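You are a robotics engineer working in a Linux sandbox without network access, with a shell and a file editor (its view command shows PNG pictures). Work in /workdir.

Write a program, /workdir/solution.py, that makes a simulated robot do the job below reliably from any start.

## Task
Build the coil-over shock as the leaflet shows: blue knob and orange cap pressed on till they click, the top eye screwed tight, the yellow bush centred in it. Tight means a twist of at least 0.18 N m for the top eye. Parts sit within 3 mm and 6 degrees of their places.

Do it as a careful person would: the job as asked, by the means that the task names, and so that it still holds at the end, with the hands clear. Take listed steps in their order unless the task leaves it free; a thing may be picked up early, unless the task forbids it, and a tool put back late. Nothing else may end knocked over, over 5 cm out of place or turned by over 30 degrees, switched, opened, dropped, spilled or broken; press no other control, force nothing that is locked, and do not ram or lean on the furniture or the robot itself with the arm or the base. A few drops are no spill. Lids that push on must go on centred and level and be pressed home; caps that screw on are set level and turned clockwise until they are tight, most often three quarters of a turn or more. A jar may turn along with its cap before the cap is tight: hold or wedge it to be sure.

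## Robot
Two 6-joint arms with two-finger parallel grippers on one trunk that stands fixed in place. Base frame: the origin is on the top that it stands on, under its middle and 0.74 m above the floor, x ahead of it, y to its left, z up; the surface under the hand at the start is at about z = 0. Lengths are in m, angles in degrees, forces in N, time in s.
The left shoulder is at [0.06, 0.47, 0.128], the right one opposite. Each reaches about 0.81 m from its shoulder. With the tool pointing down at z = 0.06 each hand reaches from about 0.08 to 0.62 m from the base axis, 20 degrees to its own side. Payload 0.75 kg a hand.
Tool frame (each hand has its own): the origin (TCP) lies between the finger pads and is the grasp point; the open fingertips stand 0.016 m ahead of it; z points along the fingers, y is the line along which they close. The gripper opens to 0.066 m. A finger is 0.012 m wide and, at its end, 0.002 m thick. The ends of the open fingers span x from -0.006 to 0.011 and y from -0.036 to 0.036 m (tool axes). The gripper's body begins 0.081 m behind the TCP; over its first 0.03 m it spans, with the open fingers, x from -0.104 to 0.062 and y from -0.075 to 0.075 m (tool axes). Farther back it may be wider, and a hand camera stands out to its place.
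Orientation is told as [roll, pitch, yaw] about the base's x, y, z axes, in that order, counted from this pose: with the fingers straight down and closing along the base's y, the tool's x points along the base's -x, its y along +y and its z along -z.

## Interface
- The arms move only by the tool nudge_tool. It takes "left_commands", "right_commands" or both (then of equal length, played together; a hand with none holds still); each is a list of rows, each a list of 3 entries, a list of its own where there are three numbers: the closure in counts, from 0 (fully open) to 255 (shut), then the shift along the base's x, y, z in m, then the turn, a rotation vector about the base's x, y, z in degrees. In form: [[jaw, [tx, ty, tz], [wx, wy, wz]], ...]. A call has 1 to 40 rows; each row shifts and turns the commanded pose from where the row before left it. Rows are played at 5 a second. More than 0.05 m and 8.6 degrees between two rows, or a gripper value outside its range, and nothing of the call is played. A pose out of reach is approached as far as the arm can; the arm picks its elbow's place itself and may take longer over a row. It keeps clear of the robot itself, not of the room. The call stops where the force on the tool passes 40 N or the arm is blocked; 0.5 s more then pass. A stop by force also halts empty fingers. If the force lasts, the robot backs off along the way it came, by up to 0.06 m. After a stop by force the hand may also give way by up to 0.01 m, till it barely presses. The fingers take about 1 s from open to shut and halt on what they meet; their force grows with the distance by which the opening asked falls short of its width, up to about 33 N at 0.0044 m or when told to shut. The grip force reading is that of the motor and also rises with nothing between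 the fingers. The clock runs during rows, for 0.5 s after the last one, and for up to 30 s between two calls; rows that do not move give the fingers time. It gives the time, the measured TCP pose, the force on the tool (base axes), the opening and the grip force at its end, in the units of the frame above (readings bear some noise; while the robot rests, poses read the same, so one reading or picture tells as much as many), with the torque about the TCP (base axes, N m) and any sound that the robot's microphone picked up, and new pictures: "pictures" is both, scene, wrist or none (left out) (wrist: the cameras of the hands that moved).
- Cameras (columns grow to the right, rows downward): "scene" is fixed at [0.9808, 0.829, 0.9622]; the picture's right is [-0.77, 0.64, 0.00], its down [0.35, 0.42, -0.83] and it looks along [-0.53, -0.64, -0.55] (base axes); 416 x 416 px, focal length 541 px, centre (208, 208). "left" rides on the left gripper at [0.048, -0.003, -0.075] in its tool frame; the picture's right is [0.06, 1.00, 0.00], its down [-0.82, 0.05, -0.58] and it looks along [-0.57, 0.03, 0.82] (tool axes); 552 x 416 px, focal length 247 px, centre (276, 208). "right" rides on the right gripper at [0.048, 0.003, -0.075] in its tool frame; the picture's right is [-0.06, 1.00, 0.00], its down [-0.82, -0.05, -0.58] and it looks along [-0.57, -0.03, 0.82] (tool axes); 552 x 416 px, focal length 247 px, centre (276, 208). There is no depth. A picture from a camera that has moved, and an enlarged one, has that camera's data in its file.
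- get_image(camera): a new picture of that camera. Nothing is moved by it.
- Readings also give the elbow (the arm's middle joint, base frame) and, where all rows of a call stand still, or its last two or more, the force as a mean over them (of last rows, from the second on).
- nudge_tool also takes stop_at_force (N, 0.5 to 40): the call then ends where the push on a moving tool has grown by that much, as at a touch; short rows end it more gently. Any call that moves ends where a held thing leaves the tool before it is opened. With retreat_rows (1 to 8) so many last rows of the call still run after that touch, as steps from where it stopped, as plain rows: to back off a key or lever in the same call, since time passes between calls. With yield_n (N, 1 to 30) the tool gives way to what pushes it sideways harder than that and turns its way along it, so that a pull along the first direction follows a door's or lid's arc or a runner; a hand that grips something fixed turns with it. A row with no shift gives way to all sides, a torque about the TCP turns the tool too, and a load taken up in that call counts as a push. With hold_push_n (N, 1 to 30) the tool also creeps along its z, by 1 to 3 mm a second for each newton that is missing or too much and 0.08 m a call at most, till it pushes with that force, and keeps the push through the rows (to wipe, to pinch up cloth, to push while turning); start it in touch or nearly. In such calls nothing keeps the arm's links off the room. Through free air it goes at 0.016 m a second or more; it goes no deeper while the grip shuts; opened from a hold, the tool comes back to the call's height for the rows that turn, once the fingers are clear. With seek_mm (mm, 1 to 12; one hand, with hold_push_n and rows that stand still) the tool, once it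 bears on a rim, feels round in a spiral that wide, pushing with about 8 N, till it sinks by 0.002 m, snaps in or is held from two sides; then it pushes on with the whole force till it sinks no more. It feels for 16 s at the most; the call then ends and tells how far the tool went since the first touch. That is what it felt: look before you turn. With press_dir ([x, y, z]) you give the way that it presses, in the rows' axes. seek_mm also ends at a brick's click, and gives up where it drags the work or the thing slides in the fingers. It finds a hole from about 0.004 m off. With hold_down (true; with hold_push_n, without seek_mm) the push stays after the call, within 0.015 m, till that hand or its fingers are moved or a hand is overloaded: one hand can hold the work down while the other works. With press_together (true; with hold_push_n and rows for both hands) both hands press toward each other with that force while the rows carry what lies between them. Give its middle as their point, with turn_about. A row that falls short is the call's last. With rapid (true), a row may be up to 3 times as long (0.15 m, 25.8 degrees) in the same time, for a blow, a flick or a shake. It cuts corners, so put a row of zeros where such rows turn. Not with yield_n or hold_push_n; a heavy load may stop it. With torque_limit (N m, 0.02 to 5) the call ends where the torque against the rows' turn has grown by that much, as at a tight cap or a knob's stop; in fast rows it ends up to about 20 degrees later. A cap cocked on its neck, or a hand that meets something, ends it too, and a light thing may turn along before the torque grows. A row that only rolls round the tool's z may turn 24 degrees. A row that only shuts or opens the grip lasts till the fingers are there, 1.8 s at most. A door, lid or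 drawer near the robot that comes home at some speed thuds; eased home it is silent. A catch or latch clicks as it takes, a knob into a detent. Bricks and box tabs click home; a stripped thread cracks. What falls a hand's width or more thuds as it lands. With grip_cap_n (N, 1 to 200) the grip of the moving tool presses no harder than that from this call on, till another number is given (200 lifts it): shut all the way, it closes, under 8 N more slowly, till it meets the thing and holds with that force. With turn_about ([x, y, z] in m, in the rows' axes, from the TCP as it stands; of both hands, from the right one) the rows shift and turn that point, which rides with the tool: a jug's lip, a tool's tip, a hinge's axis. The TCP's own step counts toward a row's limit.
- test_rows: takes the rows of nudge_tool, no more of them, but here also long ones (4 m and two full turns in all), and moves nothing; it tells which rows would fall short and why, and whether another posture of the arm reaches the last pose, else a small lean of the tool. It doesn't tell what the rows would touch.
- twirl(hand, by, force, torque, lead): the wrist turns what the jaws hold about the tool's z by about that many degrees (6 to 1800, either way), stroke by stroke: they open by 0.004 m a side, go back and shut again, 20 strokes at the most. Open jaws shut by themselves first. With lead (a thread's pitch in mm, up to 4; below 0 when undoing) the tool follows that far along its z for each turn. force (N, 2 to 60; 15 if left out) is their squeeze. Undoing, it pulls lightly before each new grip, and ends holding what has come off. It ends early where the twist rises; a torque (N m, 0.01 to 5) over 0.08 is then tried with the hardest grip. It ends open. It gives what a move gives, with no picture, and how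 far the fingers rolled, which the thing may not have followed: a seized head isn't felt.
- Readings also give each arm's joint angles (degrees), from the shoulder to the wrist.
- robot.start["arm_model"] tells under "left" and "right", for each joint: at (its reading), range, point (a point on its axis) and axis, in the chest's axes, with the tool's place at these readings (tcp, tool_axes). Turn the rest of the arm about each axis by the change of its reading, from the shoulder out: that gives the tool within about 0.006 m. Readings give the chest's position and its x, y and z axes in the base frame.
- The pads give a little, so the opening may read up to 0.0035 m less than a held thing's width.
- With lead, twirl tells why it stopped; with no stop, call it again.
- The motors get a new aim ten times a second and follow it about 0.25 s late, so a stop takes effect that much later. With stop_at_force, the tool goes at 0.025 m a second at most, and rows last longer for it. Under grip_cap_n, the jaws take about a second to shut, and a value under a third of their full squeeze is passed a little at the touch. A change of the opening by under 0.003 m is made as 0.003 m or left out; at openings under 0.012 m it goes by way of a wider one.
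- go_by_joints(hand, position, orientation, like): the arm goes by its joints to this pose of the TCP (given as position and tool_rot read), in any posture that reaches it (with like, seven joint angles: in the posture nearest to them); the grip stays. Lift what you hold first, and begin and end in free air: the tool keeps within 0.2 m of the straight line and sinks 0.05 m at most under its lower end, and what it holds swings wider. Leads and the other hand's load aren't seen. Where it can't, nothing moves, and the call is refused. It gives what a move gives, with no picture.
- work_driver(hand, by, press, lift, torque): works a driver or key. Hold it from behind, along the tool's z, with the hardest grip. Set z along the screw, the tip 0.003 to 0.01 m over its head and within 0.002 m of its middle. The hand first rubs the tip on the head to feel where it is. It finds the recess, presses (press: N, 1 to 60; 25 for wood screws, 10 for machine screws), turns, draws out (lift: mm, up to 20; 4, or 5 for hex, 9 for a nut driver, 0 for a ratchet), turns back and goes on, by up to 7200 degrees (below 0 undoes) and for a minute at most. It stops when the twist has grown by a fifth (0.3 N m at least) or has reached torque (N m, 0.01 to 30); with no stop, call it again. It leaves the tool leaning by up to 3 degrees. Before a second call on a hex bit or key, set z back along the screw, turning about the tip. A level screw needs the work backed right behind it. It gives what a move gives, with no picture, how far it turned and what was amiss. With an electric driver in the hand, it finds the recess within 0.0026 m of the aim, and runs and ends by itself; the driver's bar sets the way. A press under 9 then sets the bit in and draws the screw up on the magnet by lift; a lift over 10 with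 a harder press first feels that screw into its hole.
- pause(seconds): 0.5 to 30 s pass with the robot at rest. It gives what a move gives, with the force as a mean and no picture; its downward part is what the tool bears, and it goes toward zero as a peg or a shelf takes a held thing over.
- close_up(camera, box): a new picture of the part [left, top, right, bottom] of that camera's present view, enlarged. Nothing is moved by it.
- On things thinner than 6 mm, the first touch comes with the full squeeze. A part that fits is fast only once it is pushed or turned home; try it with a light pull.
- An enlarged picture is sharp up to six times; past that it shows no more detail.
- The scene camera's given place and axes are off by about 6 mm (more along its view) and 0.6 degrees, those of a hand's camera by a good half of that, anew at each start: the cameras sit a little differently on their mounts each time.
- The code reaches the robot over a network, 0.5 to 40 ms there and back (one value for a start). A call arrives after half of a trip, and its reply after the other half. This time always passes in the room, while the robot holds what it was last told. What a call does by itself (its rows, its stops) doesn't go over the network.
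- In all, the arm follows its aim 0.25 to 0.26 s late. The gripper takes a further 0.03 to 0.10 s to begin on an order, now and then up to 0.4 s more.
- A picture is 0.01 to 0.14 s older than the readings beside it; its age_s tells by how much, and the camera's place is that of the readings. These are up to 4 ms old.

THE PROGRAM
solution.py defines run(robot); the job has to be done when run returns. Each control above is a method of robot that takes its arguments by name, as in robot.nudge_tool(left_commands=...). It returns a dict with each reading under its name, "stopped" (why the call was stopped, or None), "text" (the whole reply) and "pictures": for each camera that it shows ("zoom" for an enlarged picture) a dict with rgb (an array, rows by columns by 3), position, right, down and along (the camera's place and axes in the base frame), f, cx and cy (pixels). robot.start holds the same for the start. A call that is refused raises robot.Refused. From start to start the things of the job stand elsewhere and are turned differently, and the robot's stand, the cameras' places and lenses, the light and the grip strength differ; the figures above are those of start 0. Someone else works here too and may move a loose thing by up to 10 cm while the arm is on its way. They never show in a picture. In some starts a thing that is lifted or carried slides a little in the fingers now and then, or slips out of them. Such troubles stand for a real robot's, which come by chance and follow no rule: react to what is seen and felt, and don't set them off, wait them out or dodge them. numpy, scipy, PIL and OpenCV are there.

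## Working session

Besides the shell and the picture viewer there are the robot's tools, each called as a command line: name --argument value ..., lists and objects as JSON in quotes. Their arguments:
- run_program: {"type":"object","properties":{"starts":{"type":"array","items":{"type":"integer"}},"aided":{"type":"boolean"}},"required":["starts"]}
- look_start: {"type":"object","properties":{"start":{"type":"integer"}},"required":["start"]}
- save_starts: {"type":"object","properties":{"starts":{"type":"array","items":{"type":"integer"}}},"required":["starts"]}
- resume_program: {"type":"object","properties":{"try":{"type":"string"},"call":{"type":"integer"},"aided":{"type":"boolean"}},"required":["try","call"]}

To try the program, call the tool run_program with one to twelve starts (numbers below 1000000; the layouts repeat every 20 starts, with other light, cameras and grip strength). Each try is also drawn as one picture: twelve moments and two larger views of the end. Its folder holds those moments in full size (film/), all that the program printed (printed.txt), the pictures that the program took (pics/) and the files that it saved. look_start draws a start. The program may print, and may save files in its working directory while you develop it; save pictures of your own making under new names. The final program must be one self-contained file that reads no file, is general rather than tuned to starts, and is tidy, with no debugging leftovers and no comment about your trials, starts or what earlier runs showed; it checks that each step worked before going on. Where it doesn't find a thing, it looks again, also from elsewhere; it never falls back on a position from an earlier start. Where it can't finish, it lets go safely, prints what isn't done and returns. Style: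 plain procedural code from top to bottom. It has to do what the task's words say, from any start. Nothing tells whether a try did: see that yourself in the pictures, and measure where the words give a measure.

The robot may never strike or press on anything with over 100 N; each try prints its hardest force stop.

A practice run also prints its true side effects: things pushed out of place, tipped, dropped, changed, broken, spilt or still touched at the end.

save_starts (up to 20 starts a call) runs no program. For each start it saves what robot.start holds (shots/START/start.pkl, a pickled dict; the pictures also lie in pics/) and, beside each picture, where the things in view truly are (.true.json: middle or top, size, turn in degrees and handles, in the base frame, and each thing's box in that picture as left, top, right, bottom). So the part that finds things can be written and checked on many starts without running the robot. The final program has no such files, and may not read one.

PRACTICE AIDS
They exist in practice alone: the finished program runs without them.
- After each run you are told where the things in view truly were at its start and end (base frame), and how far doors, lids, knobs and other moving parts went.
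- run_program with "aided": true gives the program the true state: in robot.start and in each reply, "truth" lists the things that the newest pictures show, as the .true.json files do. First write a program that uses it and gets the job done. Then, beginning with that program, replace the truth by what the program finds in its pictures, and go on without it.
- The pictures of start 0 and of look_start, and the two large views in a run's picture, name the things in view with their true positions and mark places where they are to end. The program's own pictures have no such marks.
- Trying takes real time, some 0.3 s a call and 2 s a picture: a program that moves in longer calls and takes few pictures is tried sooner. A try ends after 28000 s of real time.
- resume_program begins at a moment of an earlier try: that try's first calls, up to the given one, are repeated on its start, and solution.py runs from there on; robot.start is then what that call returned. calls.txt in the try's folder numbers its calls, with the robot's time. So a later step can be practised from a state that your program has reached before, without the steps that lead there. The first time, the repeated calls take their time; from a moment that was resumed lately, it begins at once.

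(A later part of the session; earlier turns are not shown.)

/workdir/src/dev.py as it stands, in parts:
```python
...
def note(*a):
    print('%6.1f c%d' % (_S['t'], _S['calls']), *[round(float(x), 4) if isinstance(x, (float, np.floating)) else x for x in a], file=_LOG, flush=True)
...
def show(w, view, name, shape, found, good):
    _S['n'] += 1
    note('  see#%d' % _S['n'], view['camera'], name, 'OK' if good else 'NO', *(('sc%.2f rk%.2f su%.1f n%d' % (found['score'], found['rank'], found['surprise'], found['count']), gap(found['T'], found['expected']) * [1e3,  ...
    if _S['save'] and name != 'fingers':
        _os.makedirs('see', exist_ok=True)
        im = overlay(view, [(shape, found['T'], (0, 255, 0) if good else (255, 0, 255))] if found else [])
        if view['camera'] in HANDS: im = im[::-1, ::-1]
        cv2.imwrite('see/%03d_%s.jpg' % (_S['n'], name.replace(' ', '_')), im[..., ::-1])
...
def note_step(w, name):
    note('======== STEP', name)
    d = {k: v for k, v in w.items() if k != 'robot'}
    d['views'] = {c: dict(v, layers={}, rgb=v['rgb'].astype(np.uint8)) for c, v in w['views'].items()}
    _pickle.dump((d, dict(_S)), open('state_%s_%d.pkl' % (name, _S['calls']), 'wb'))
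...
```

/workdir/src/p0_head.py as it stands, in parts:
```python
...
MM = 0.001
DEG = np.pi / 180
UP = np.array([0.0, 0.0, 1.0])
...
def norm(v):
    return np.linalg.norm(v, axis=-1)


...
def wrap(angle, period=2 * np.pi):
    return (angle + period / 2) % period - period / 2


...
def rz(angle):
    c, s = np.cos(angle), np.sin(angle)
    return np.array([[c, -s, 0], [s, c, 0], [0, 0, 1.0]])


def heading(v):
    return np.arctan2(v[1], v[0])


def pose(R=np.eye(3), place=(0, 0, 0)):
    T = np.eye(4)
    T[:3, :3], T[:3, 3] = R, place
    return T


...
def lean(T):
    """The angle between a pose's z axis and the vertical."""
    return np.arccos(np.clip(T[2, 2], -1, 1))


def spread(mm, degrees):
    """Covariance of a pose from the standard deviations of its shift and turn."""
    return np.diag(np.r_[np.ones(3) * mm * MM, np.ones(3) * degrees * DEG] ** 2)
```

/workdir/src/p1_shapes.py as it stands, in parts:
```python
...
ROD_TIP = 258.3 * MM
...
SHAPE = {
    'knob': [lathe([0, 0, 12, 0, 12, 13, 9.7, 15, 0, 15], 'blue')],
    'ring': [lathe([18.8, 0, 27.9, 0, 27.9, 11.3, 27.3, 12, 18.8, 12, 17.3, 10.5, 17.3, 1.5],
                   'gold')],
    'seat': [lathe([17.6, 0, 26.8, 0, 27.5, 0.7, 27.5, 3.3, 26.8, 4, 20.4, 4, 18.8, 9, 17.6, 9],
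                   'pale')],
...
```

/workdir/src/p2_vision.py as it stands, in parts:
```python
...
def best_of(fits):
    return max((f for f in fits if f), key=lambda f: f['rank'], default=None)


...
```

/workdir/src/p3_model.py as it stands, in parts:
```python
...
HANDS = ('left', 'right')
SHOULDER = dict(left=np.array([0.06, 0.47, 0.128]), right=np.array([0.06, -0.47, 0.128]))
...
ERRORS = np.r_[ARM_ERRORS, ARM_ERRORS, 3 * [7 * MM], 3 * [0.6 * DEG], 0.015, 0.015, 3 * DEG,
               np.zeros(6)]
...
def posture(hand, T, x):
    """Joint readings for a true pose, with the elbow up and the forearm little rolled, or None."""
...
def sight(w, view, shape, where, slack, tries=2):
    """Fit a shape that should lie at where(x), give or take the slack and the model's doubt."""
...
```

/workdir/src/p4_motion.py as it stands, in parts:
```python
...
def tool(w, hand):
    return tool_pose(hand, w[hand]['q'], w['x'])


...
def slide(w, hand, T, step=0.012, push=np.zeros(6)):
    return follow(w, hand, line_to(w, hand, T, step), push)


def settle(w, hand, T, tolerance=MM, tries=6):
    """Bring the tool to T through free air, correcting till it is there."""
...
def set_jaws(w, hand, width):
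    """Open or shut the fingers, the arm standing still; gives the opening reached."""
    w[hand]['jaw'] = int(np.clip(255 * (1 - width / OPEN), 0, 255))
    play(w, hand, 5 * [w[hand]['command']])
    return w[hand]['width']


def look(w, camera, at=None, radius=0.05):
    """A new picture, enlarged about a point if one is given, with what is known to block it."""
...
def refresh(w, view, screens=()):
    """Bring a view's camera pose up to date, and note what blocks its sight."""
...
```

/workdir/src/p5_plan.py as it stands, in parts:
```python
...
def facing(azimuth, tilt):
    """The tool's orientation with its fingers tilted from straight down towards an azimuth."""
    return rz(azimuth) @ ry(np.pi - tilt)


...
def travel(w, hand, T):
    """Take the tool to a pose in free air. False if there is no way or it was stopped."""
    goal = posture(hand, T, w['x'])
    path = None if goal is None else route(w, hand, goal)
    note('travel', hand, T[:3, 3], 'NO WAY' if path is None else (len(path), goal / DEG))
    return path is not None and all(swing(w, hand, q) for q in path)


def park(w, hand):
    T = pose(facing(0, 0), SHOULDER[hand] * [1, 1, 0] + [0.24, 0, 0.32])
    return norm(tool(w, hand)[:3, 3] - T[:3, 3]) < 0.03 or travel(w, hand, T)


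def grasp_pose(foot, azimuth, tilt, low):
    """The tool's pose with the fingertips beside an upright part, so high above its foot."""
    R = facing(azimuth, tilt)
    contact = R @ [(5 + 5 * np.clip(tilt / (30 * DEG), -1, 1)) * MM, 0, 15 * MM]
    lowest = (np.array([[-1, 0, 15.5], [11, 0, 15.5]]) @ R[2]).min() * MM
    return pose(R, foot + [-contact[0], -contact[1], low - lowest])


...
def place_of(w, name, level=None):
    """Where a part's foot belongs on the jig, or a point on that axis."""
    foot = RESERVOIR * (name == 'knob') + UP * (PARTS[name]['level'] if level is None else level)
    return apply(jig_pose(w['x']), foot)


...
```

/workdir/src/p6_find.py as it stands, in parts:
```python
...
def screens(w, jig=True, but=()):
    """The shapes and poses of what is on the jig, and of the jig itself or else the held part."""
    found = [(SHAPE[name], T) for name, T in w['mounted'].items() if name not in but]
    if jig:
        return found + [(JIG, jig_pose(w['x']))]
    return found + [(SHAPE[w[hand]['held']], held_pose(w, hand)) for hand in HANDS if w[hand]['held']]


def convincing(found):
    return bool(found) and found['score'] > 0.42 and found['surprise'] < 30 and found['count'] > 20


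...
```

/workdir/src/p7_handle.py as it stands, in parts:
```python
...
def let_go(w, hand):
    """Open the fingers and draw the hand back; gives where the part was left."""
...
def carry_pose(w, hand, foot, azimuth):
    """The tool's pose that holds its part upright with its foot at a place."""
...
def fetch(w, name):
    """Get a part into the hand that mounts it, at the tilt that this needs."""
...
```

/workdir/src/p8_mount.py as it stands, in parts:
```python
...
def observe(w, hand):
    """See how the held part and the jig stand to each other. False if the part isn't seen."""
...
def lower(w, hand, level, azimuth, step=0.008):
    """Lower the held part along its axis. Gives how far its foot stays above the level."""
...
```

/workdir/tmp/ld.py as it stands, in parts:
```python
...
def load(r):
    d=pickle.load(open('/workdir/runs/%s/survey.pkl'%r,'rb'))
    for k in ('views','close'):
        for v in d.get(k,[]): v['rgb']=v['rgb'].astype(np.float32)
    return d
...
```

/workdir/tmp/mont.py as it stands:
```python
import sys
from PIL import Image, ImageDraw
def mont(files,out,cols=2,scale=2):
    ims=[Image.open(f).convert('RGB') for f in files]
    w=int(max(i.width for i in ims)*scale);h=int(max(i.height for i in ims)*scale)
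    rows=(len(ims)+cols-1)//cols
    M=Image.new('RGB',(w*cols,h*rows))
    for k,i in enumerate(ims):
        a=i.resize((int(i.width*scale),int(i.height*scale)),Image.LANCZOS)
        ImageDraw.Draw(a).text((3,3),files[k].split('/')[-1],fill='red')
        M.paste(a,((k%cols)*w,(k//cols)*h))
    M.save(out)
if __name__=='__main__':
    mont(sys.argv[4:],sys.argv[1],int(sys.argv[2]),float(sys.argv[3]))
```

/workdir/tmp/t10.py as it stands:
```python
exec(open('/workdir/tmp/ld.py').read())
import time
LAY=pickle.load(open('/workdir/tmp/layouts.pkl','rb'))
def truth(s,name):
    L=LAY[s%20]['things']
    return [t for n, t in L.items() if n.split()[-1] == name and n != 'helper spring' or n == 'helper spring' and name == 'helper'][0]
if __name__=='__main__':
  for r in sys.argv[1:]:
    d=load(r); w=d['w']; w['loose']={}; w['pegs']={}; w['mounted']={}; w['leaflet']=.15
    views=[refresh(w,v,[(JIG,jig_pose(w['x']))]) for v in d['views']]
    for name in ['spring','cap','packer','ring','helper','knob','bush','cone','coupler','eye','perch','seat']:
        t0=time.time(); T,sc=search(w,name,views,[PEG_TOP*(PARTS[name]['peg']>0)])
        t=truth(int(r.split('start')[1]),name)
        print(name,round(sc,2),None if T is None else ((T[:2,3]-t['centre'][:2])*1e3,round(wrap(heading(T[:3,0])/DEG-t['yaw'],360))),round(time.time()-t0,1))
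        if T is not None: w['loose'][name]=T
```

View /workdir/tmp/a.png

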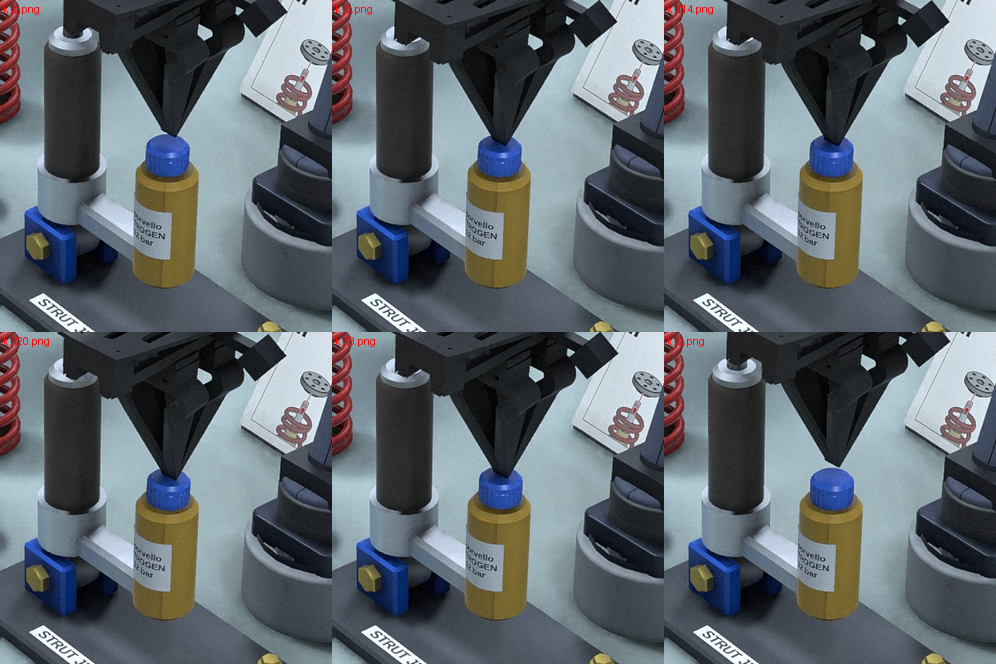

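```bash
cd /workdir && cat tmp/t11.py; cat tmp/ld.py; python3 -c "
import pickle
d=pickle.load(open('tmp/jigs.pkl','rb')); print(type(d)); print(d if len(str(d))<2500 else str(d)[:2500])"; tail -3 runs/017_start10/calls.txt; tail -3 runs/017_start10/log.txt; ls runs/017_start10/*.pkl
```

```text
exec(open('/workdir/tmp/t10.py').read().split("if __name__")[0])
import solution
def world(s):
    L=LAY[s]; w=dict(x=np.zeros(len(ERRORS)),loose={},mounted={},pegs={})
    facing_=L['things']['leaflet']['centre'][0]>0.2 if 'leaflet' in L['things'] else False
    facing_=s in (1,2,3,5,7,8,11,12,13,15,18,19)
    w['x'][SLOT['jig']]=[*L['post'],-np.pi/2 if facing_ else np.pi/2]
    w['near'],w['far']=HANDS if facing_ else HANDS[::-1]
    for name in PARTS:
        t=truth(s,name); w['loose'][name]=pose(rz(t['yaw']*DEG),[*t['centre'][:2],PEG_TOP*(PARTS[name]['peg']>0)])
        if PARTS[name]['peg']: w['pegs'][name]=w['loose'][name][:2,3]
    w['leaflet']=max(0.15,0.06+max(apply(inv(jig_pose(w['x'])),T[:3,3])[1] for T in w['loose'].values()))
    return w
if __name__=='__main__':
  for s in range(int(sys.argv[1]),int(sys.argv[2])):
    w=world(s); out=[]
    for name,part in PARTS.items():
        hand=w[part['arm']]; g=plan_grasp(w,hand,name,w['loose'][name],part['tilt'])
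        o=name[:3]+':'
        if g and g['ease']>0.3: o+='%.1f/%d'%(g['ease'],wrap(g['azimuth']-heading(w['loose'][name][:3,3]-SHOULDER[hand]))/DEG)
        else:
            st=plan_staging(w,name); o+='NONE' if not st else 'S%s%d'%(st[0]['hand'][0],st[0]['tilt']/DEG)
        if name!='bush':
            az,lv=plan_descent(w,hand,name,(STEM_TOP if name=='knob' else ROD_TIP)+0.01,part['tilt'],part['low'])
            if az is None: o+='(NO)'
            else:
                off=wrap(az-heading(place_of(w,name)-SHOULDER[hand]))/DEG; d=(lv-part['level'])*1e3
                if abs(off)>1 or d>3: o+='(%d,%d)'%(round(off),d)
        del w['loose'][name]; w['mounted'][name]=pose(place=place_of(w,name)); out.append(o)
    print(s,' '.join(out),flush=True)
import sys,pickle; sys.path.insert(0,'/workdir')
import os; os.chdir('/workdir')
from solution import *
import solution
from solution import _S
_S['save']=False
def load(r):
    d=pickle.load(open('/workdir/runs/%s/survey.pkl'%r,'rb'))
    for k in ('views','close'):
        for v in d.get(k,[]): v['rgb']=v['rgb'].astype(np.float32)
    return d
def sheet(ims,cols,f='/workdir/tmp/a.png',size=None):
    if size: ims=[cv2.resize(i,size,interpolation=cv2.INTER_AREA) for i in ims]
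    h=max(i.shape[0] for i in ims); wd=max(i.shape[1] for i in ims)
    M=np.zeros((h*((len(ims)+cols-1)//cols),wd*cols,3),np.uint8)
    for k,i in enumerate(ims): M[k//cols*h:k//cols*h+i.shape[0],k%cols*wd:k%cols*wd+i.shape[1]]=i
    cv2.imwrite(f,M[...,::-1])
<class 'dict'>
{0: array([[-5.56723162e-03, -9.99984492e-01, -1.49168831e-04,
         1.27679750e-01],
       [ 9.99984397e-01, -5.56729967e-03,  4.59717401e-04,
        -1.01029689e-01],
       [-4.60540739e-04, -1.46607150e-04,  9.99999883e-01,
         7.81083940e-07],
       [ 0.00000000e+00,  0.00000000e+00,  0.00000000e+00,
         1.00000000e+00]]), 1: array([[-1.43858228e-03,  9.99997931e-01, -1.43806511e-03,
         1.69413244e-01],
       [-9.99998646e-01, -1.43972876e-03, -7.96519111e-04,
        -2.26088769e-03],
       [-7.98587887e-04,  1.43691730e-03,  9.99998649e-01,
        -1.48448616e-06],
       [ 0.00000000e+00,  0.00000000e+00,  0.00000000e+00,
         1.00000000e+00]]), 2: array([[ 4.36881002e-02,  9.99042770e-01, -2.21201392e-03,
         1.36825476e-01],
       [-9.99039953e-01,  4.36949516e-02,  3.15003195e-03,
         5.19814838e-02],
       [ 3.24367049e-03,  2.07227137e-03,  9.99992592e-01,
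         4.54182395e-06],
       [ 0.00000000e+00,  0.00000000e+00,  0.00000000e+00,
         1.00000000e+00]]), 3: array([[-6.72430593e-03,  9.99976827e-01,  1.06243434e-03,
         1.69335066e-01],
       [-9.99975893e-01, -6.72245268e-03, -1.73838934e-03,
         8.92637361e-02],
       [-1.73120689e-03, -1.07409819e-03,  9.99997925e-01,
        -1.55736291e-06],
       [ 0.00000000e+00,  0.00000000e+00,  0.00000000e+00,
         1.00000000e+00]]), 4: array([[ 3.23188800e-03, -9.99994694e-01, -4.08525577e-04,
         1.29606107e-01],
       [ 9.99994538e-01,  3.23160402e-03,  6.93875056e-04,
        -9.59725796e-02],
       [-6.92551181e-04, -4.10765872e-04,  9.99999676e-01,
        -1.87092348e-06],
       [ 0.00000000e+00,  0.00000000e+00,  0.00000000e+00,
         1.00000000e+00]]), 5: array([[ 3.23250767e-03,  9.99992066e-01, -2.32787293e-03,
         1.81149594e-01],
       [-9.99993620e-01,  3.23603426e-03,  1.51277081e-03,
        -2.46134114e-03],
       [ 1.52029188e-03,  2.32296803e-03,  9.99996146e-01,
        -5.99974568e-07],
       [ 0.00000000e+00,  0.00000000e+00,  0.00000000e+00,
         1.00000000e+00]]), 6: array([[-3.26960551e-03, -9.99994631e-01,  2.17593058e-04,
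         1.29751424e-01],
       [ 9.99994504e-01, -3.26948541e-03,  5.50028964e-04,
        -9.46723387e-02],
       [-5.49314593e-04,  2.19390240e-04,  9.99999825e-01,
        -2.29692739e-07],
       [ 0.00000000e+00,  0.00000000e+00,  0.00000000e+00,
         1.00000000e+00]]), 7: array([[-1.05124414e-02,  9.99944430e-01,  7.90732108e-04,
         1.53092034e-0
503 538.5 s nudge_tool
504 538.5 s get_image
505 538.6 s close_up
 538.5 c504   see#239 right mounted perch OK sc0.67 rk1.19 su0.6 n291 [ 0.5   0.78 -0.67  0.81  0.11 -0.01]
 538.5 c505   see#240 scene mounted perch OK sc0.72 rk1.23 su0.0 n232 [-0.08  0.03  0.06 -0.02  0.05 -0.  ]
 538.5 c505 ======== STEP eye
runs/017_start10/state_cap_283.pkl
runs/017_start10/state_cone_368.pkl
runs/017_start10/state_coupler_243.pkl
runs/017_start10/state_eye_505.pkl
runs/017_start10/state_helper_180.pkl
runs/017_start10/state_knob_30.pkl
runs/017_start10/state_packer_332.pkl
runs/017_start10/state_perch_470.pkl
runs/017_start10/state_ring_105.pkl
runs/017_start10/state_seat_140.pkl
runs/017_start10/state_spring_429.pkl
```

```bash
cd /workdir && cat > tmp/t12.py <<'EOF'
exec(open('/workdir/tmp/t10.py').read().split("if __name__")[0])
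x=np.zeros(len(ERRORS))
for s in range(20):
    p=np.array([*LAY[s]['post'],0.2446])
    o='%2d'%s
    for hand in HANDS:
        R=norm((p-SHOULDER[hand])[:2]); rad=heading(p-SHOULDER[hand]); o+='  | %s R%.3f'%(hand[0],R)
        for tilt in (0,5,10,20,35):
            ok=[a for a in range(0,181,5) if posture(hand,grasp_pose(p,rad+a*DEG,tilt*DEG,0.024),x) is not None]
            m=-1
            for a in range(0,181,5):
                if a in ok: m=a
                else: break
            o+=' %d:%3d'%(tilt,m)
        q=posture(hand,grasp_pose(p,rad,0,0.024),x)
        if q is not None: o+=' q2=%d q4=%d'%(q[2]/DEG,q[4]/DEG)
    print(o)
EOF
python3 tmp/t12.py
```

```text
 0  | l R0.574 0: -1 5: -1 10: -1 20: -1 35: 50  | r R0.377 0:165 5:160 10:160 20:150 35:120 q2=72 q4=102
 1  | l R0.483 0:165 5:110 10: 95 20: 95 35: 95 q2=21 q4=121  | r R0.483 0:165 5:110 10: 95 20: 95 35: 95 q2=21 q4=121
 2  | l R0.428 0:165 5:165 10:165 20:125 35:110 q2=56 q4=106  | r R0.526 0: -1 5: -1 10: -1 20: 55 35: 75
 3  | l R0.396 0:165 5:160 10:160 20:140 35:115 q2=66 q4=103  | r R0.571 0: -1 5: -1 10: -1 20: -1 35: 50
 4  | l R0.574 0: -1 5: -1 10: -1 20: -1 35: 50  | r R0.377 0:165 5:160 10:160 20:150 35:120 q2=72 q4=102
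 5  | l R0.485 0: -1 5:100 10: 95 20: 90 35: 95  | r R0.485 0: -1 5:100 10: 95 20: 90 35: 95
 6  | l R0.564 0: -1 5: -1 10: -1 20: -1 35: 55  | r R0.386 0:165 5:160 10:160 20:145 35:115 q2=69 q4=102
 7  | l R0.449 0:165 5:165 10:145 20:115 35:105 q2=46 q4=110  | r R0.508 0: -1 5: -1 10: 50 20: 75 35: 85
 8  | l R0.441 0:165 5:165 10:160 20:115 35:105 q2=50 q4=108  | r R0.520 0: -1 5: -1 10: 15 20: 65 35: 75
 9  | l R0.512 0: -1 5: -1 10: 45 20: 70 35: 80  | r R0.454 0:165 5:165 10:135 20:110 35:105 q2=44 q4=110
10  | l R0.564 0: -1 5: -1 10: -1 20: -1 35: 55  | r R0.386 0:165 5:160 10:160 20:145 35:115 q2=69 q4=102
11  | l R0.510 0: -1 5: -1 10: 50 20: 70 35: 80  | r R0.451 0:165 5:165 10:140 20:110 35:105 q2=45 q4=110
12  | l R0.492 0: -1 5: 75 10: 85 20: 85 35: 90  | r R0.473 0:165 5:145 10:110 20:100 35:100 q2=32 q4=116
13  | l R0.423 0:165 5:165 10:165 20:125 35:110 q2=57 q4=106  | r R0.522 0: -1 5: -1 10: -1 20: 60 35: 75
14  | l R0.547 0: -1 5: -1 10: -1 20: 35 35: 65  | r R0.410 0:165 5:160 10:160 20:130 35:110 q2=62 q4=104
15  | l R0.481 0:165 5:115 10:100 20: 95 35: 95 q2=24 q4=119  | r R0.481 0:165 5:115 10:100 20: 95 35: 95 q2=24 q4=119
16  | l R0.554 0: -1 5: -1 10: -1 20: 25 35: 60  | r R0.396 0:165 5:160 10:160 20:140 35:115 q2=66 q4=103
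17  | l R0.564 0: -1 5: -1 10: -1 20: -1 35: 55  | r R0.386 0:165 5:160 10:160 20:145 35:115 q2=69 q4=102
18  | l R0.441 0:165 5:165 10:160 20:115 35:105 q2=50 q4=108  | r R0.520 0: -1 5: -1 10: 15 20: 65 35: 75
19  | l R0.490 0: -1 5: 85 10: 85 20: 90 35: 90  | r R0.471 0:165 5:160 10:115 20:100 35:100 q2=34 q4=115
```

```bash
cd /workdir && cat > exp.py <<'EOF'
name='eye'; hand=w['far']
def pic(tag):
    v=look(w,'scene',place_of(w,'eye')+0.015*UP,0.01); cv2.imwrite('k_%s.png'%tag,v['rgb'][...,::-1].astype(np.uint8))
    note('state',tag,tool(w,hand)[:3,3]*1e3,w[hand]['force'],w[hand]['torque'],w[hand]['width'])
park(w,w['near'])
note('fetched',fetch(w,name)); note_step(w,'heldeye')
plan=w[hand]['plan']
radial=heading(place_of(w,name)-SHOULDER[hand])
azimuth=radial+45*DEG
travel(w,hand,carry_pose(w,hand,place_of(w,name,ROD_TIP+.02),azimuth)); observe(w,hand); pic('a')
above = place_of(w, name, ROD_TIP + 4 * MM)
settle(w, hand, carry_pose(w, hand, above, azimuth), 1.5 * MM); observe(w,hand)
settle(w, hand, carry_pose(w, hand, above, azimuth), 0.7 * MM)
note_step(w,'overeye')
for k,lv in enumerate((0.256,0.253,0.250,0.247,0.244)):
    m=lower(w,hand,lv,azimuth,0.0015); pic('b%d'%k)
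    if m>2.5*MM: break
observe(w,hand)
note_step(w,'oneye')
EOF
echo "/workdir/runs/017_start10/state_eye_505.pkl /workdir/exp.py" > resume.txt; python3 build.py
```

```text
1609 lines; long: 
```

resume_program --try "017_start10" --call 505

```text
start 10: the program ran to its end; ended at 576 s after 46 calls; force stops 4, the hardest at 55 N; side effects: co eye is still touched; picture: runs/020_start10/film.png
truly, at the start (base frame, m): preload ring middle [0.255, -0.313, 0.006], turned 120.0 degrees; thrust seat middle [0.072, 0.159, 0.027], turned 93.0 degrees; helper spring middle [0.141, -0.196, 0.014], turned 124.0 degrees; spring coupler middle [0.233, 0.272, 0.009], turned 73.0 degrees; travel packer middle [0.148, 0.163, 0.025], turned 93.0 degrees; bump cone middle [0.192, -0.404, 0.015], turned 76.0 degrees; main spring middle [0.053, -0.286, 0.051], turned 54.0 degrees; top perch middle [0.283, -0.181, 0.007], turned 87.0 degrees; eye bush middle [0.132, 0.262, 0.032], turned 93.0 degrees; body cap middle [0.237, 0.025, 0.006], turned 117.0 degrees; top eye middle [0.052, 0.258, 0.046], turned 93.0 degrees; adjuster knob middle [0.141, -0.297, 0.008], turned 75.0 degrees
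truly, at the end (base frame, m): preload ring middle [0.13, -0.09, 0.088], turned -55.0 degrees; thrust seat middle [0.13, -0.09, 0.099], turned -133.0 degrees; helper spring middle [0.13, -0.091, 0.112], turned 16.0 degrees; spring coupler middle [0.13, -0.09, 0.13], turned 162.0 degrees; travel packer middle [0.13, -0.09, 0.18], turned 79.0 degrees; bump cone middle [0.192, -0.404, 0.015], turned 76.0 degrees; main spring middle [0.129, -0.091, 0.185], turned 119.0 degrees; top perch middle [0.13, -0.09, 0.238], turned 114.0 degrees; eye bush middle [0.132, 0.263, 0.032], turned 93.0 degrees; body cap middle [0.13, -0.09, 0.171], turned 102.0 degrees; top eye middle [0.13, -0.089, 0.272], turned -128.0 degrees; adjuster knob middle [0.13, -0.005, 0.13], turned -70.0 degrees; leaflet middle [-0.185, 0.032, 0.133], turned 86.0 degrees; spring board middle [0.099, 0.211, 0.014], turned 93.0 degrees
```

```bash
cd /workdir && grep -vE "settle|jig OK" runs/020_start10/log.txt | cut -c1-200; python3 tmp/mont.py tmp/a.png 3 0.8 runs/020_start10/k_*.png
```

```text
 538.5 c505 travel right [ 0.3  -0.47  0.32] (3, array([  0.07, -20.26,  93.03,  -0.87, 107.71,  -4.13]))
 539.6 c508 plan eye {'hand': 'left', 'azimuth': np.float64(3.174564160467571), 'tilt': 0.6108652381980153, 'low': np.float64(0.028), 'ease': np.float64(0.7174524878793749)}
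 541.3 c509 travel left [0.08 0.26 0.11] (3, array([-58.73, -12.8 , 135.97, -27.32,  77.73, 129.49]))
 545.2 c513   see#241 left eye OK sc0.75 rk1.38 su4.3 n181 [-3.06 -5.69 -0.79 -0.06 -0.42  0.55]
 546.7 c515   see#242 left eye OK sc0.77 rk1.37 su4.3 n228 [ 2.05 -0.24  0.69 -0.05 -0.64  0.53]
 551.8 c519 gripped eye 0.0313 [-0.31  0.62 -1.03  0.41 -0.07 -0.12]
 553.7 c521   see#243 left held eye OK sc0.75 rk1.33 su1.3 n259 [ 0.49 -1.15  0.63 -0.17 -1.59  0.26]
 553.7 c521 fetched True
 553.7 c521 ======== STEP heldeye
 553.7 c521 travel left [ 0.13 -0.09  0.32] (4, array([-93.56,  37.71,  20.14,  31.84,  96.52, -48.5 ]))
 559.7 c526   see#244 left held eye OK sc0.73 rk1.33 su1.0 n259 [-0.59 -0.45  0.17 -0.06 -0.13 -0.26]
 559.7 c526   see#245 left jig NO sc0.38 rk0.62 su0.4 n21 [-0.63 -0.3  -0.17  0.    0.03 -0.05]
 559.7 c527   see#247 scene held eye OK sc0.66 rk1.15 su1.0 n144 [ 0.12 -0.28  0.24 -0.29 -0.39 -0.17]
 559.7 c527 observed [ -0.8    1.65 284.  ] [0.01 0.86]
 559.7 c528 state a [132.47 -86.42 329.15] [ 0.1 -4.1  2.7] [0.18 0.12 0.06] 0.0313
 563.1 c532   see#248 left held eye OK sc0.76 rk1.36 su0.4 n259 [-0.16  0.37 -0.14  0.07  0.31  0.2 ]
 563.1 c532   see#249 left jig NO
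 563.1 c533   see#251 scene held eye OK sc0.76 rk1.31 su6.4 n146 [-0.83 -0.08  0.84 -0.28 -0.43 -0.29]
 563.1 c533 observed [ -1.65  -0.24 261.56] [0.14 0.15]
 569.0 c539 ======== STEP overeye
 570.9 c540 lowered 0.256 [-0.34 -0.47 -6.64]
 570.9 c541 state b0 [133.49 -90.37 294.32] [ -1.3 -19.7   8.3] [0.24 0.02 0.11] 0.0313
 572.3 c542 lowered 0.253 [-0.45 -0.21 -3.66]
 572.3 c543 state b1 [133.31 -89.86 294.3 ] [ -1.  -17.5   7.5] [0.22 0.05 0.05] 0.0313
 573.2 c544 lowered 0.25 [-0.3  -0.09 -0.57]
 573.2 c545 state b2 [133.43 -89.48 294.39] [ -1.7 -17.7   9. ] [0.21 0.07 0.06] 0.0313
 574.4 c546 lowered 0.247 [-0.24 -0.15  2.49]
 574.4 c547 state b3 [133.48 -89.14 294.45] [ -1.5 -18.6   8.6] [0.13 0.05 0.06] 0.0313
 575.9 c548 lowered 0.244 [-0.11 -0.38  5.4 ]
 575.9 c549 state b4 [133.25 -89.1  294.37] [ -1.2 -16.1  11.8] [0.18 0.09 0.06] 0.0313
 575.9 c550   see#252 left held eye OK sc0.77 rk1.37 su2.3 n244 [-0.85 -0.05 -0.36  0.48  1.42  0.15]
 575.9 c550   see#253 left jig NO
 575.9 c551   see#254 scene jig NO sc0.67 rk1.06 su0.1 n35 [-0.02 -0.02  0.06  0.01 -0.01 -0.  ]
 575.9 c551   see#255 scene held eye OK sc0.76 rk1.37 su1.4 n166 [-0.15 -0.13  0.24 -0.31 -0.45 -0.19]
 575.9 c551 observed [ -0.95  -0.54 249.31] [0.62 0.5 ]
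 575.9 c551 ======== STEP oneye
```

View /workdir/tmp/a.png

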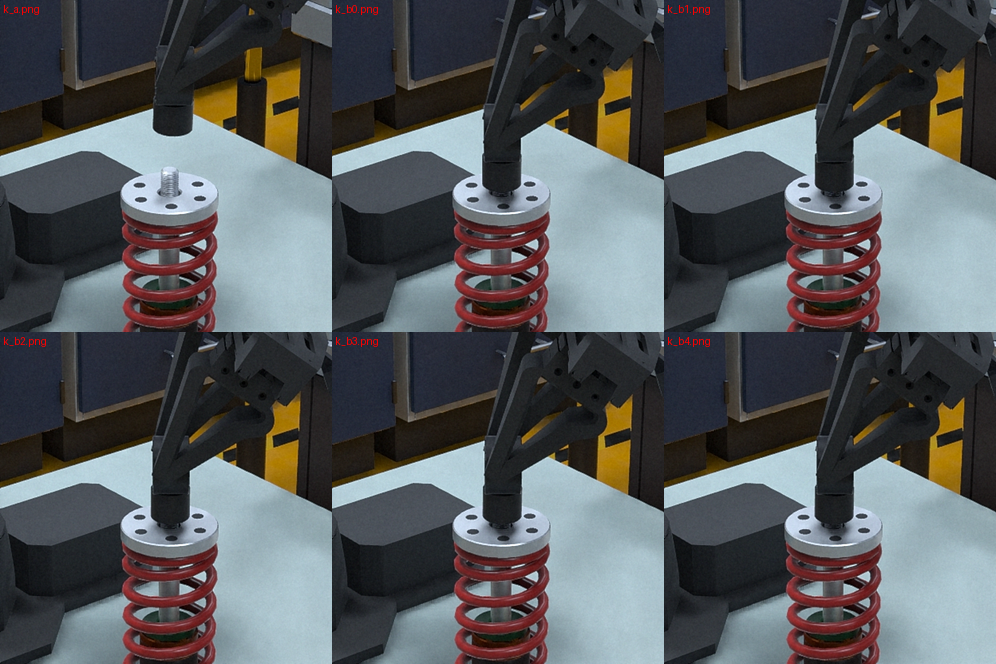

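View /workdir/runs/020_start10/film.png

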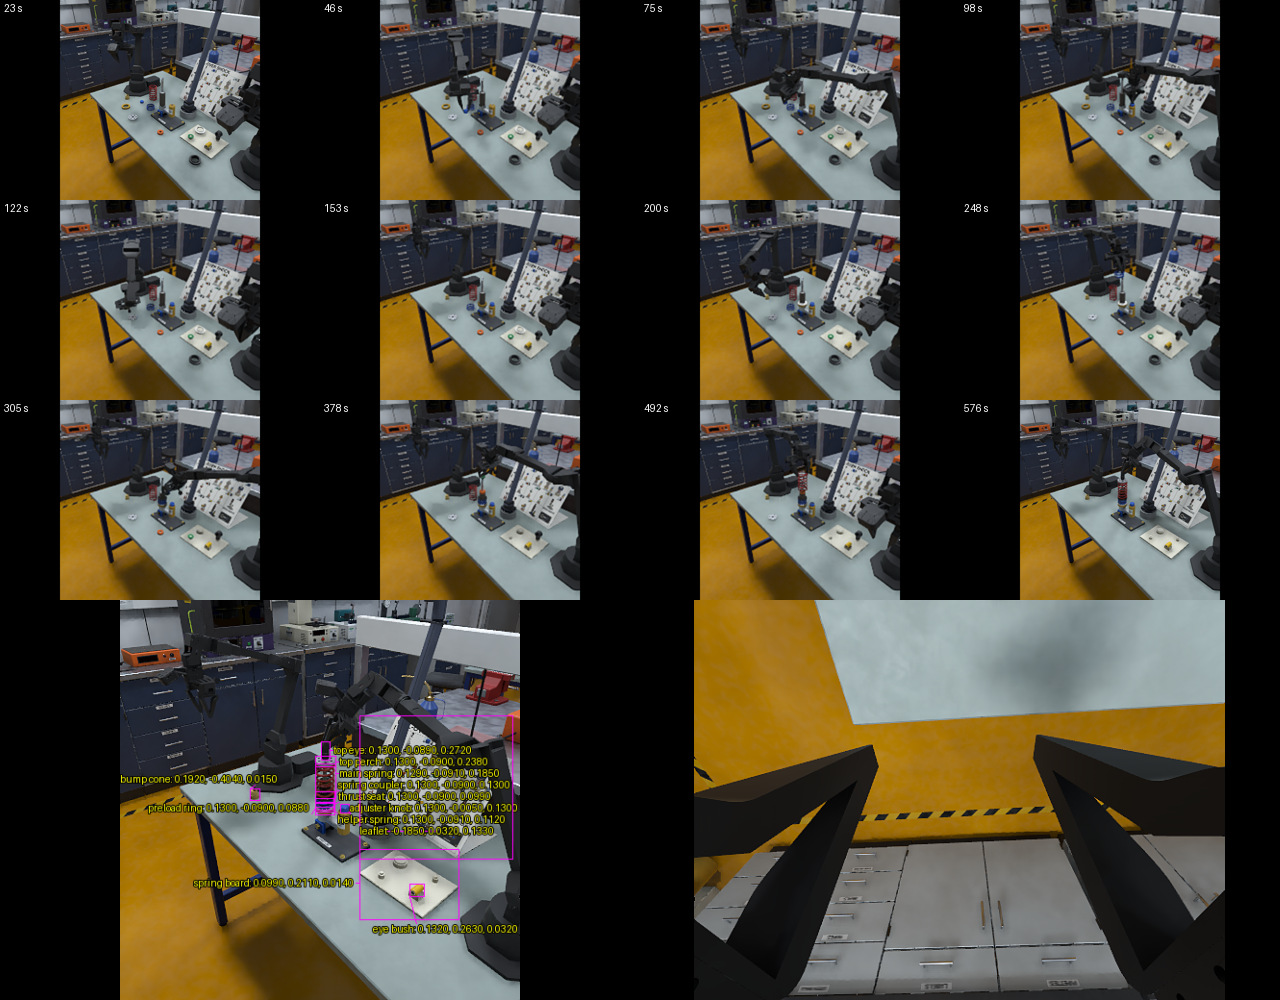

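```bash
cd /workdir && grep -E "settle" runs/020_start10/log.txt | cut -c1-200; grep -E "^c(52[5-9]|53[0-9]|54[0-9]) nudge" runs/020_start10/raw.txt | sed -E 's/right_[a-z_ ]+: [^|]*\|//g; s/chest[^|]*\|//g' | cut -c1-420
```

```text
 546.7 c514 settle 1 [-0.08 -1.23  0.58 -0.01  0.53  0.29] [-0.07 -0.15  0.1   0.   -0.08  0.  ]
 548.9 c517 settle 2 [-0.7  -0.07 -0.17 -0.08  0.03  0.03] [-0.   -0.13  0.13  0.   -0.06  0.  ]
 549.8 c518 settle 1 [-0.54 -0.43  0.11 -0.1   0.25  0.08] [-0.01 -0.17  0.12  0.   -0.07  0.  ]
 563.1 c531 settle 3 [ 0.66  0.54  1.33 -0.03 -0.2  -0.04] [-0.02  0.43  0.1   0.   -0.05  0.  ]
 569.0 c539 settle 5 [ 0.24 -1.2  -1.43 -0.17 -0.2  -0.11] [ 0.02  0.25 -0.62  0.    0.21  0.  ]
c529 nudge_tool time_s: 561.2 | left_position: [0.1292, -0.0932, 0.3114] | left_tool_rot: [-2.1, -38.2, -34.2] | left_ft_force: [-1.1, -19.2, 8.6] | left_ft_torque: [0.19, -0.01, 0.15] | left_width: 0.0313 | left_gripper_force: 24.3 | left_joint angles: [93.4, 33.4, 0.0, 32.5, -30.8, 90.2, 51.6] | left_elbow: [0.047, 0.2561, 0.3461] |         left joints allow a turn about the tool's z of: [220.0, -120.0] |   stops s
c530 nudge_tool time_s: 562.2 | left_position: [0.1296, -0.0923, 0.3137] | left_tool_rot: [-2.7, -38.4, -33.6] | left_ft_force: [-0.6, -19.6, 7.6] | left_ft_torque: [0.18, 0.09, 0.09] | left_width: 0.0313 | left_gripper_force: 23.9 | left_joint angles: [93.4, 32.8, 0.0, 33.3, -30.8, 89.7, 52.2] | left_elbow: [0.048, 0.258, 0.3481] |         left joints allow a turn about the tool's z of: [220.0, -120.0] |   stops so 
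c531 nudge_tool time_s: 563.1 | left_position: [0.1298, -0.0918, 0.3157] | left_tool_rot: [-2.9, -38.6, -33.3] | left_ft_force: [0.1, 1.6, -7.0] | left_ft_torque: [-0.13, 0.01, -0.13] | left_width: 0.0313 | left_gripper_force: 23.9 | left_joint angles: [93.3, 32.8, 0.0, 32.8, -30.9, 90.0, 52.1] | left_elbow: [0.048, 0.258, 0.3481] |         left joints allow a turn about the tool's z of: [220.0, -120.0] |   stops so 
c534 nudge_tool time_s: 564.4 | left_position: [0.1313, -0.0907, 0.32] | left_tool_rot: [-3.1, -38.7, -33.3] | left_ft_force: [-1.1, 1.7, -0.3] | left_ft_torque: [0.11, -0.04, 0.11] | left_width: 0.0313 | left_gripper_force: 23.5 | left_joint angles: [93.2, 32.8, 0.0, 32.0, -30.9, 90.4, 51.6] | left_elbow: [0.048, 0.258, 0.3481] |         left joints allow a turn about the tool's z of: [220.0, -120.0] |   stops so fa
c535 nudge_tool time_s: 565.3 | left_position: [0.131, -0.0916, 0.3144] | left_tool_rot: [-2.7, -38.4, -33.6] | left_ft_force: [-0.8, 6.4, -4.6] | left_ft_torque: [-0.12, -0.05, -0.04] | left_width: 0.0313 | left_gripper_force: 23.9 | left_joint angles: [93.2, 32.8, 0.0, 33.0, -30.8, 89.9, 51.9] | left_elbow: [0.048, 0.258, 0.3481] |         left joints allow a turn about the tool's z of: [220.0, -120.0] |   stops so
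c536 nudge_tool time_s: 566.2 | left_position: [0.1309, -0.091, 0.3192] | left_tool_rot: [-3.0, -38.6, -33.4] | left_ft_force: [0.6, 16.3, -9.9] | left_ft_torque: [-0.19, -0.03, -0.05] | left_width: 0.0313 | left_gripper_force: 24.1 | left_joint angles: [93.2, 33.0, 0.0, 31.7, -30.7, 90.5, 51.5] | left_elbow: [0.0478, 0.2572, 0.347] |         left joints allow a turn about the tool's z of: [220.0, -120.0] |   stops s
c537 nudge_tool time_s: 567.1 | left_position: [0.131, -0.0926, 0.3147] | left_tool_rot: [-2.8, -38.5, -33.6] | left_ft_force: [-0.6, -5.8, 4.0] | left_ft_torque: [0.2, 0.03, 0.09] | left_width: 0.0313 | left_gripper_force: 23.5 | left_joint angles: [93.2, 33.0, 0.0, 32.7, -30.7, 89.9, 51.8] | left_elbow: [0.0478, 0.2572, 0.347] |         left joints allow a turn about the tool's z of: [220.0, -120.0] |   stops so fa
c538 nudge_tool time_s: 568.0 | left_position: [0.1314, -0.0907, 0.3216] | left_tool_rot: [-3.1, -38.6, -33.1] | left_ft_force: [1.3, 15.7, -9.9] | left_ft_torque: [-0.16, 0.0, -0.16] | left_width: 0.0313 | left_gripper_force: 23.8 | left_joint angles: [93.2, 33.4, 0.0, 30.6, -30.8, 91.3, 51.3] | left_elbow: [0.0478, 0.2549, 0.346] |         left joints allow a turn about the tool's z of: [220.0, -120.0] |   stops so
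c539 nudge_tool time_s: 569.0 | left_position: [0.1312, -0.0904, 0.3178] | left_tool_rot: [-2.6, -38.3, -33.4] | left_ft_force: [0.0, -15.2, 5.5] | left_ft_torque: [0.13, 0.07, 0.01] | left_width: 0.0313 | left_gripper_force: 24.0 | left_joint angles: [93.2, 33.3, 0.0, 31.4, -30.8, 91.1, 51.5] | left_elbow: [0.0483, 0.256, 0.3459] |         left joints allow a turn about the tool's z of: [220.0, -120.0] |   stops so 
c540 nudge_tool time_s: 570.9 | left_position: [0.131, -0.0931, 0.3035] | left_tool_rot: [-1.9, -38.0, -34.3] | left_ft_force: [-1.3, -19.7, 8.3] | left_ft_torque: [0.24, 0.02, 0.11] | left_width: 0.0313 | left_gripper_force: 23.9 | left_joint angles: [93.1, 32.2, 0.0, 36.1, -30.6, 88.3, 52.6] | left_elbow: [0.048, 0.2601, 0.3501] |         left joints allow a turn about the tool's z of: [220.0, -120.0] |   stops so 
c542 nudge_tool time_s: 572.3 | left_position: [0.1308, -0.0926, 0.3035] | left_tool_rot: [-2.1, -38.2, -34.3] | left_ft_force: [-1.0, -17.5, 7.5] | left_ft_torque: [0.22, 0.05, 0.05] | left_width: 0.0313 | left_gripper_force: 24.2 | left_joint angles: [93.2, 31.5, 0.0, 37.4, -30.7, 87.4, 53.0] | left_elbow: [0.0481, 0.2629, 0.353] |         left joints allow a turn about the tool's z of: [220.0, -120.0] |   stops so
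c544 nudge_tool time_s: 573.2 | left_position: [0.1309, -0.0922, 0.3036] | left_tool_rot: [-2.5, -38.5, -34.2] | left_ft_force: [-1.7, -17.7, 9.0] | left_ft_torque: [0.21, 0.07, 0.06] | left_width: 0.0313 | left_gripper_force: 23.7 | left_joint angles: [93.2, 30.9, 0.0, 38.6, -30.7, 86.5, 53.3] | left_elbow: [0.0491, 0.265, 0.3548] |         left joints allow a turn about the tool's z of: [220.0, -120.0] |   stops so
c546 nudge_tool time_s: 574.4 | left_position: [0.1309, -0.0919, 0.3037] | left_tool_rot: [-3.0, -38.8, -33.8] | left_ft_force: [-1.5, -18.6, 8.6] | left_ft_torque: [0.13, 0.05, 0.06] | left_width: 0.0313 | left_gripper_force: 24.0 | left_joint angles: [93.2, 30.2, 0.0, 40.0, -30.8, 85.5, 53.9] | left_elbow: [0.0492, 0.268, 0.3569] |         left joints allow a turn about the tool's z of: [230.0, -120.0] |   stops so
c548 nudge_tool time_s: 575.9 | left_position: [0.1306, -0.0919, 0.3037] | left_tool_rot: [-3.1, -39.4, -34.0] | left_ft_force: [-1.2, -16.1, 11.8] | left_ft_torque: [0.18, 0.09, 0.06] | left_width: 0.0313 | left_gripper_force: 24.3 | left_joint angles: [93.4, 29.6, 0.0, 41.2, -31.3, 84.6, 54.3] | left_elbow: [0.0482, 0.2702, 0.359] |         left joints allow a turn about the tool's z of: [230.0, -120.0] |   stops s
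```

```bash
cd /workdir && cat > exp.py <<'EOF'
name='eye'; hand=w['far']
T=let_go(w,hand); park(w,hand)
w['mounted']['eye']=pose(rz(heading(T[:3,0])),place_of(w,'eye',0.2493))
hand=w['near']
def pic(tag):
    v=look(w,'scene',place_of(w,'eye')+0.015*UP,0.01); cv2.imwrite('k_%s.png'%tag,v['rgb'][...,::-1].astype(np.uint8))
    return v
def see_eye(view):
    refresh(w,view,screens(w,but=['eye'])); T=w['mounted']['eye']
    f=best_of(sight(w,view,SHAPE['eye'],lambda x:pose(rz(heading(T[:3,0])+a*DEG),T[:3,3]),spread([.5,.5,2],[1,1,15]),1) for a in range(0,180,30))
    show(w,view,'eye',SHAPE['eye'],f,convincing(f))
    note('EYE',(f['T'][:3,3]-place_of(w,'eye',0))*1e3,heading(f['T'][:3,0])/DEG,lean(f['T'])/DEG)
    return f['T']
T=see_eye(pic('a')); w['mounted']['eye']=pose(rz(heading(T[:3,0])),place_of(w,'eye',0.2493))
radial=heading(place_of(w,name)-SHOULDER[hand])
az=radial+90*DEG+wrap(heading(T[:3,0])-radial-90*DEG,np.pi)
def tp(a,up=0): return pose(facing(a,0),place_of(w,'eye',0.2493+0.036+up))
set_jaws(w,hand,0.05)
travel(w,hand,tp(az,0.04)); see_eye(look(w,hand)); settle(w,hand,tp(az,0.01)); settle(w,hand,tp(az))
note_step(w,'aroundeye')
for stroke in range(4):
    note('grip',set_jaws(w,hand,0))
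    stop=False
    for k in range(1,10):
        slide(w,hand,tp(az-k*20*DEG,-0.001-0.001*stroke),push=np.r_[0,0,-4,0,0,0])
        note('turn',stroke,k*20,tool(w,hand)[:3,3]*1e3,w[hand]['q'][5]/DEG,(w[hand]['command'][5]-w[hand]['q'][5])/DEG,w[hand]['force'],w[hand]['torque'],w[hand]['width']*1e3)
        if abs(w[hand]['torque'][2])>0.25: stop=True; break
    if stop: break
    set_jaws(w,hand,0.05); pic('s%d'%stroke)
    slide(w,hand,tp(az,-0.001*stroke))
pic('z')
note_step(w,'turned')
EOF
echo "/workdir/runs/020_start10/state_oneye_551.pkl /workdir/exp.py" > resume.txt; python3 build.py; tail -1 runs/020_start10/calls.txt
```

```text
1609 lines; long: 
551 576.1 s close_up
```

resume_program --try "020_start10" --call 551

```text
start 10: the program ran to its end; ended at 717 s after 71 calls; force stops 1, the hardest at 40 N; side effects: none; picture: runs/021_start10/film.png
truly, at the start (base frame, m): preload ring middle [0.255, -0.313, 0.006], turned 120.0 degrees; thrust seat middle [0.072, 0.159, 0.027], turned 93.0 degrees; helper spring middle [0.141, -0.196, 0.014], turned 124.0 degrees; spring coupler middle [0.233, 0.272, 0.009], turned 73.0 degrees; travel packer middle [0.148, 0.163, 0.025], turned 93.0 degrees; bump cone middle [0.192, -0.404, 0.015], turned 76.0 degrees; main spring middle [0.053, -0.286, 0.051], turned 54.0 degrees; top perch middle [0.283, -0.181, 0.007], turned 87.0 degrees; eye bush middle [0.132, 0.262, 0.032], turned 93.0 degrees; body cap middle [0.237, 0.025, 0.006], turned 117.0 degrees; top eye middle [0.052, 0.258, 0.046], turned 93.0 degrees; adjuster knob middle [0.141, -0.297, 0.008], turned 75.0 degrees
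truly, at the end (base frame, m): preload ring middle [0.13, -0.09, 0.088], turned -55.0 degrees; thrust seat middle [0.13, -0.09, 0.099], turned -133.0 degrees; helper spring middle [0.13, -0.091, 0.112], turned 16.0 degrees; spring coupler middle [0.13, -0.09, 0.13], turned 162.0 degrees; travel packer middle [0.13, -0.09, 0.18], turned 79.0 degrees; bump cone middle [0.192, -0.404, 0.015], turned 76.0 degrees; main spring middle [0.129, -0.091, 0.185], turned 119.0 degrees; top perch middle [0.13, -0.09, 0.238], turned 114.0 degrees; eye bush middle [0.132, 0.263, 0.032], turned 93.0 degrees; body cap middle [0.13, -0.09, 0.171], turned 102.0 degrees; top eye middle [0.13, -0.09, 0.271], turned -130.0 degrees; adjuster knob middle [0.13, -0.005, 0.13], turned -70.0 degrees; leaflet middle [-0.185, 0.032, 0.133], turned 86.0 degrees; spring board middle [0.099, 0.211, 0.014], turned 93.0 degrees
```

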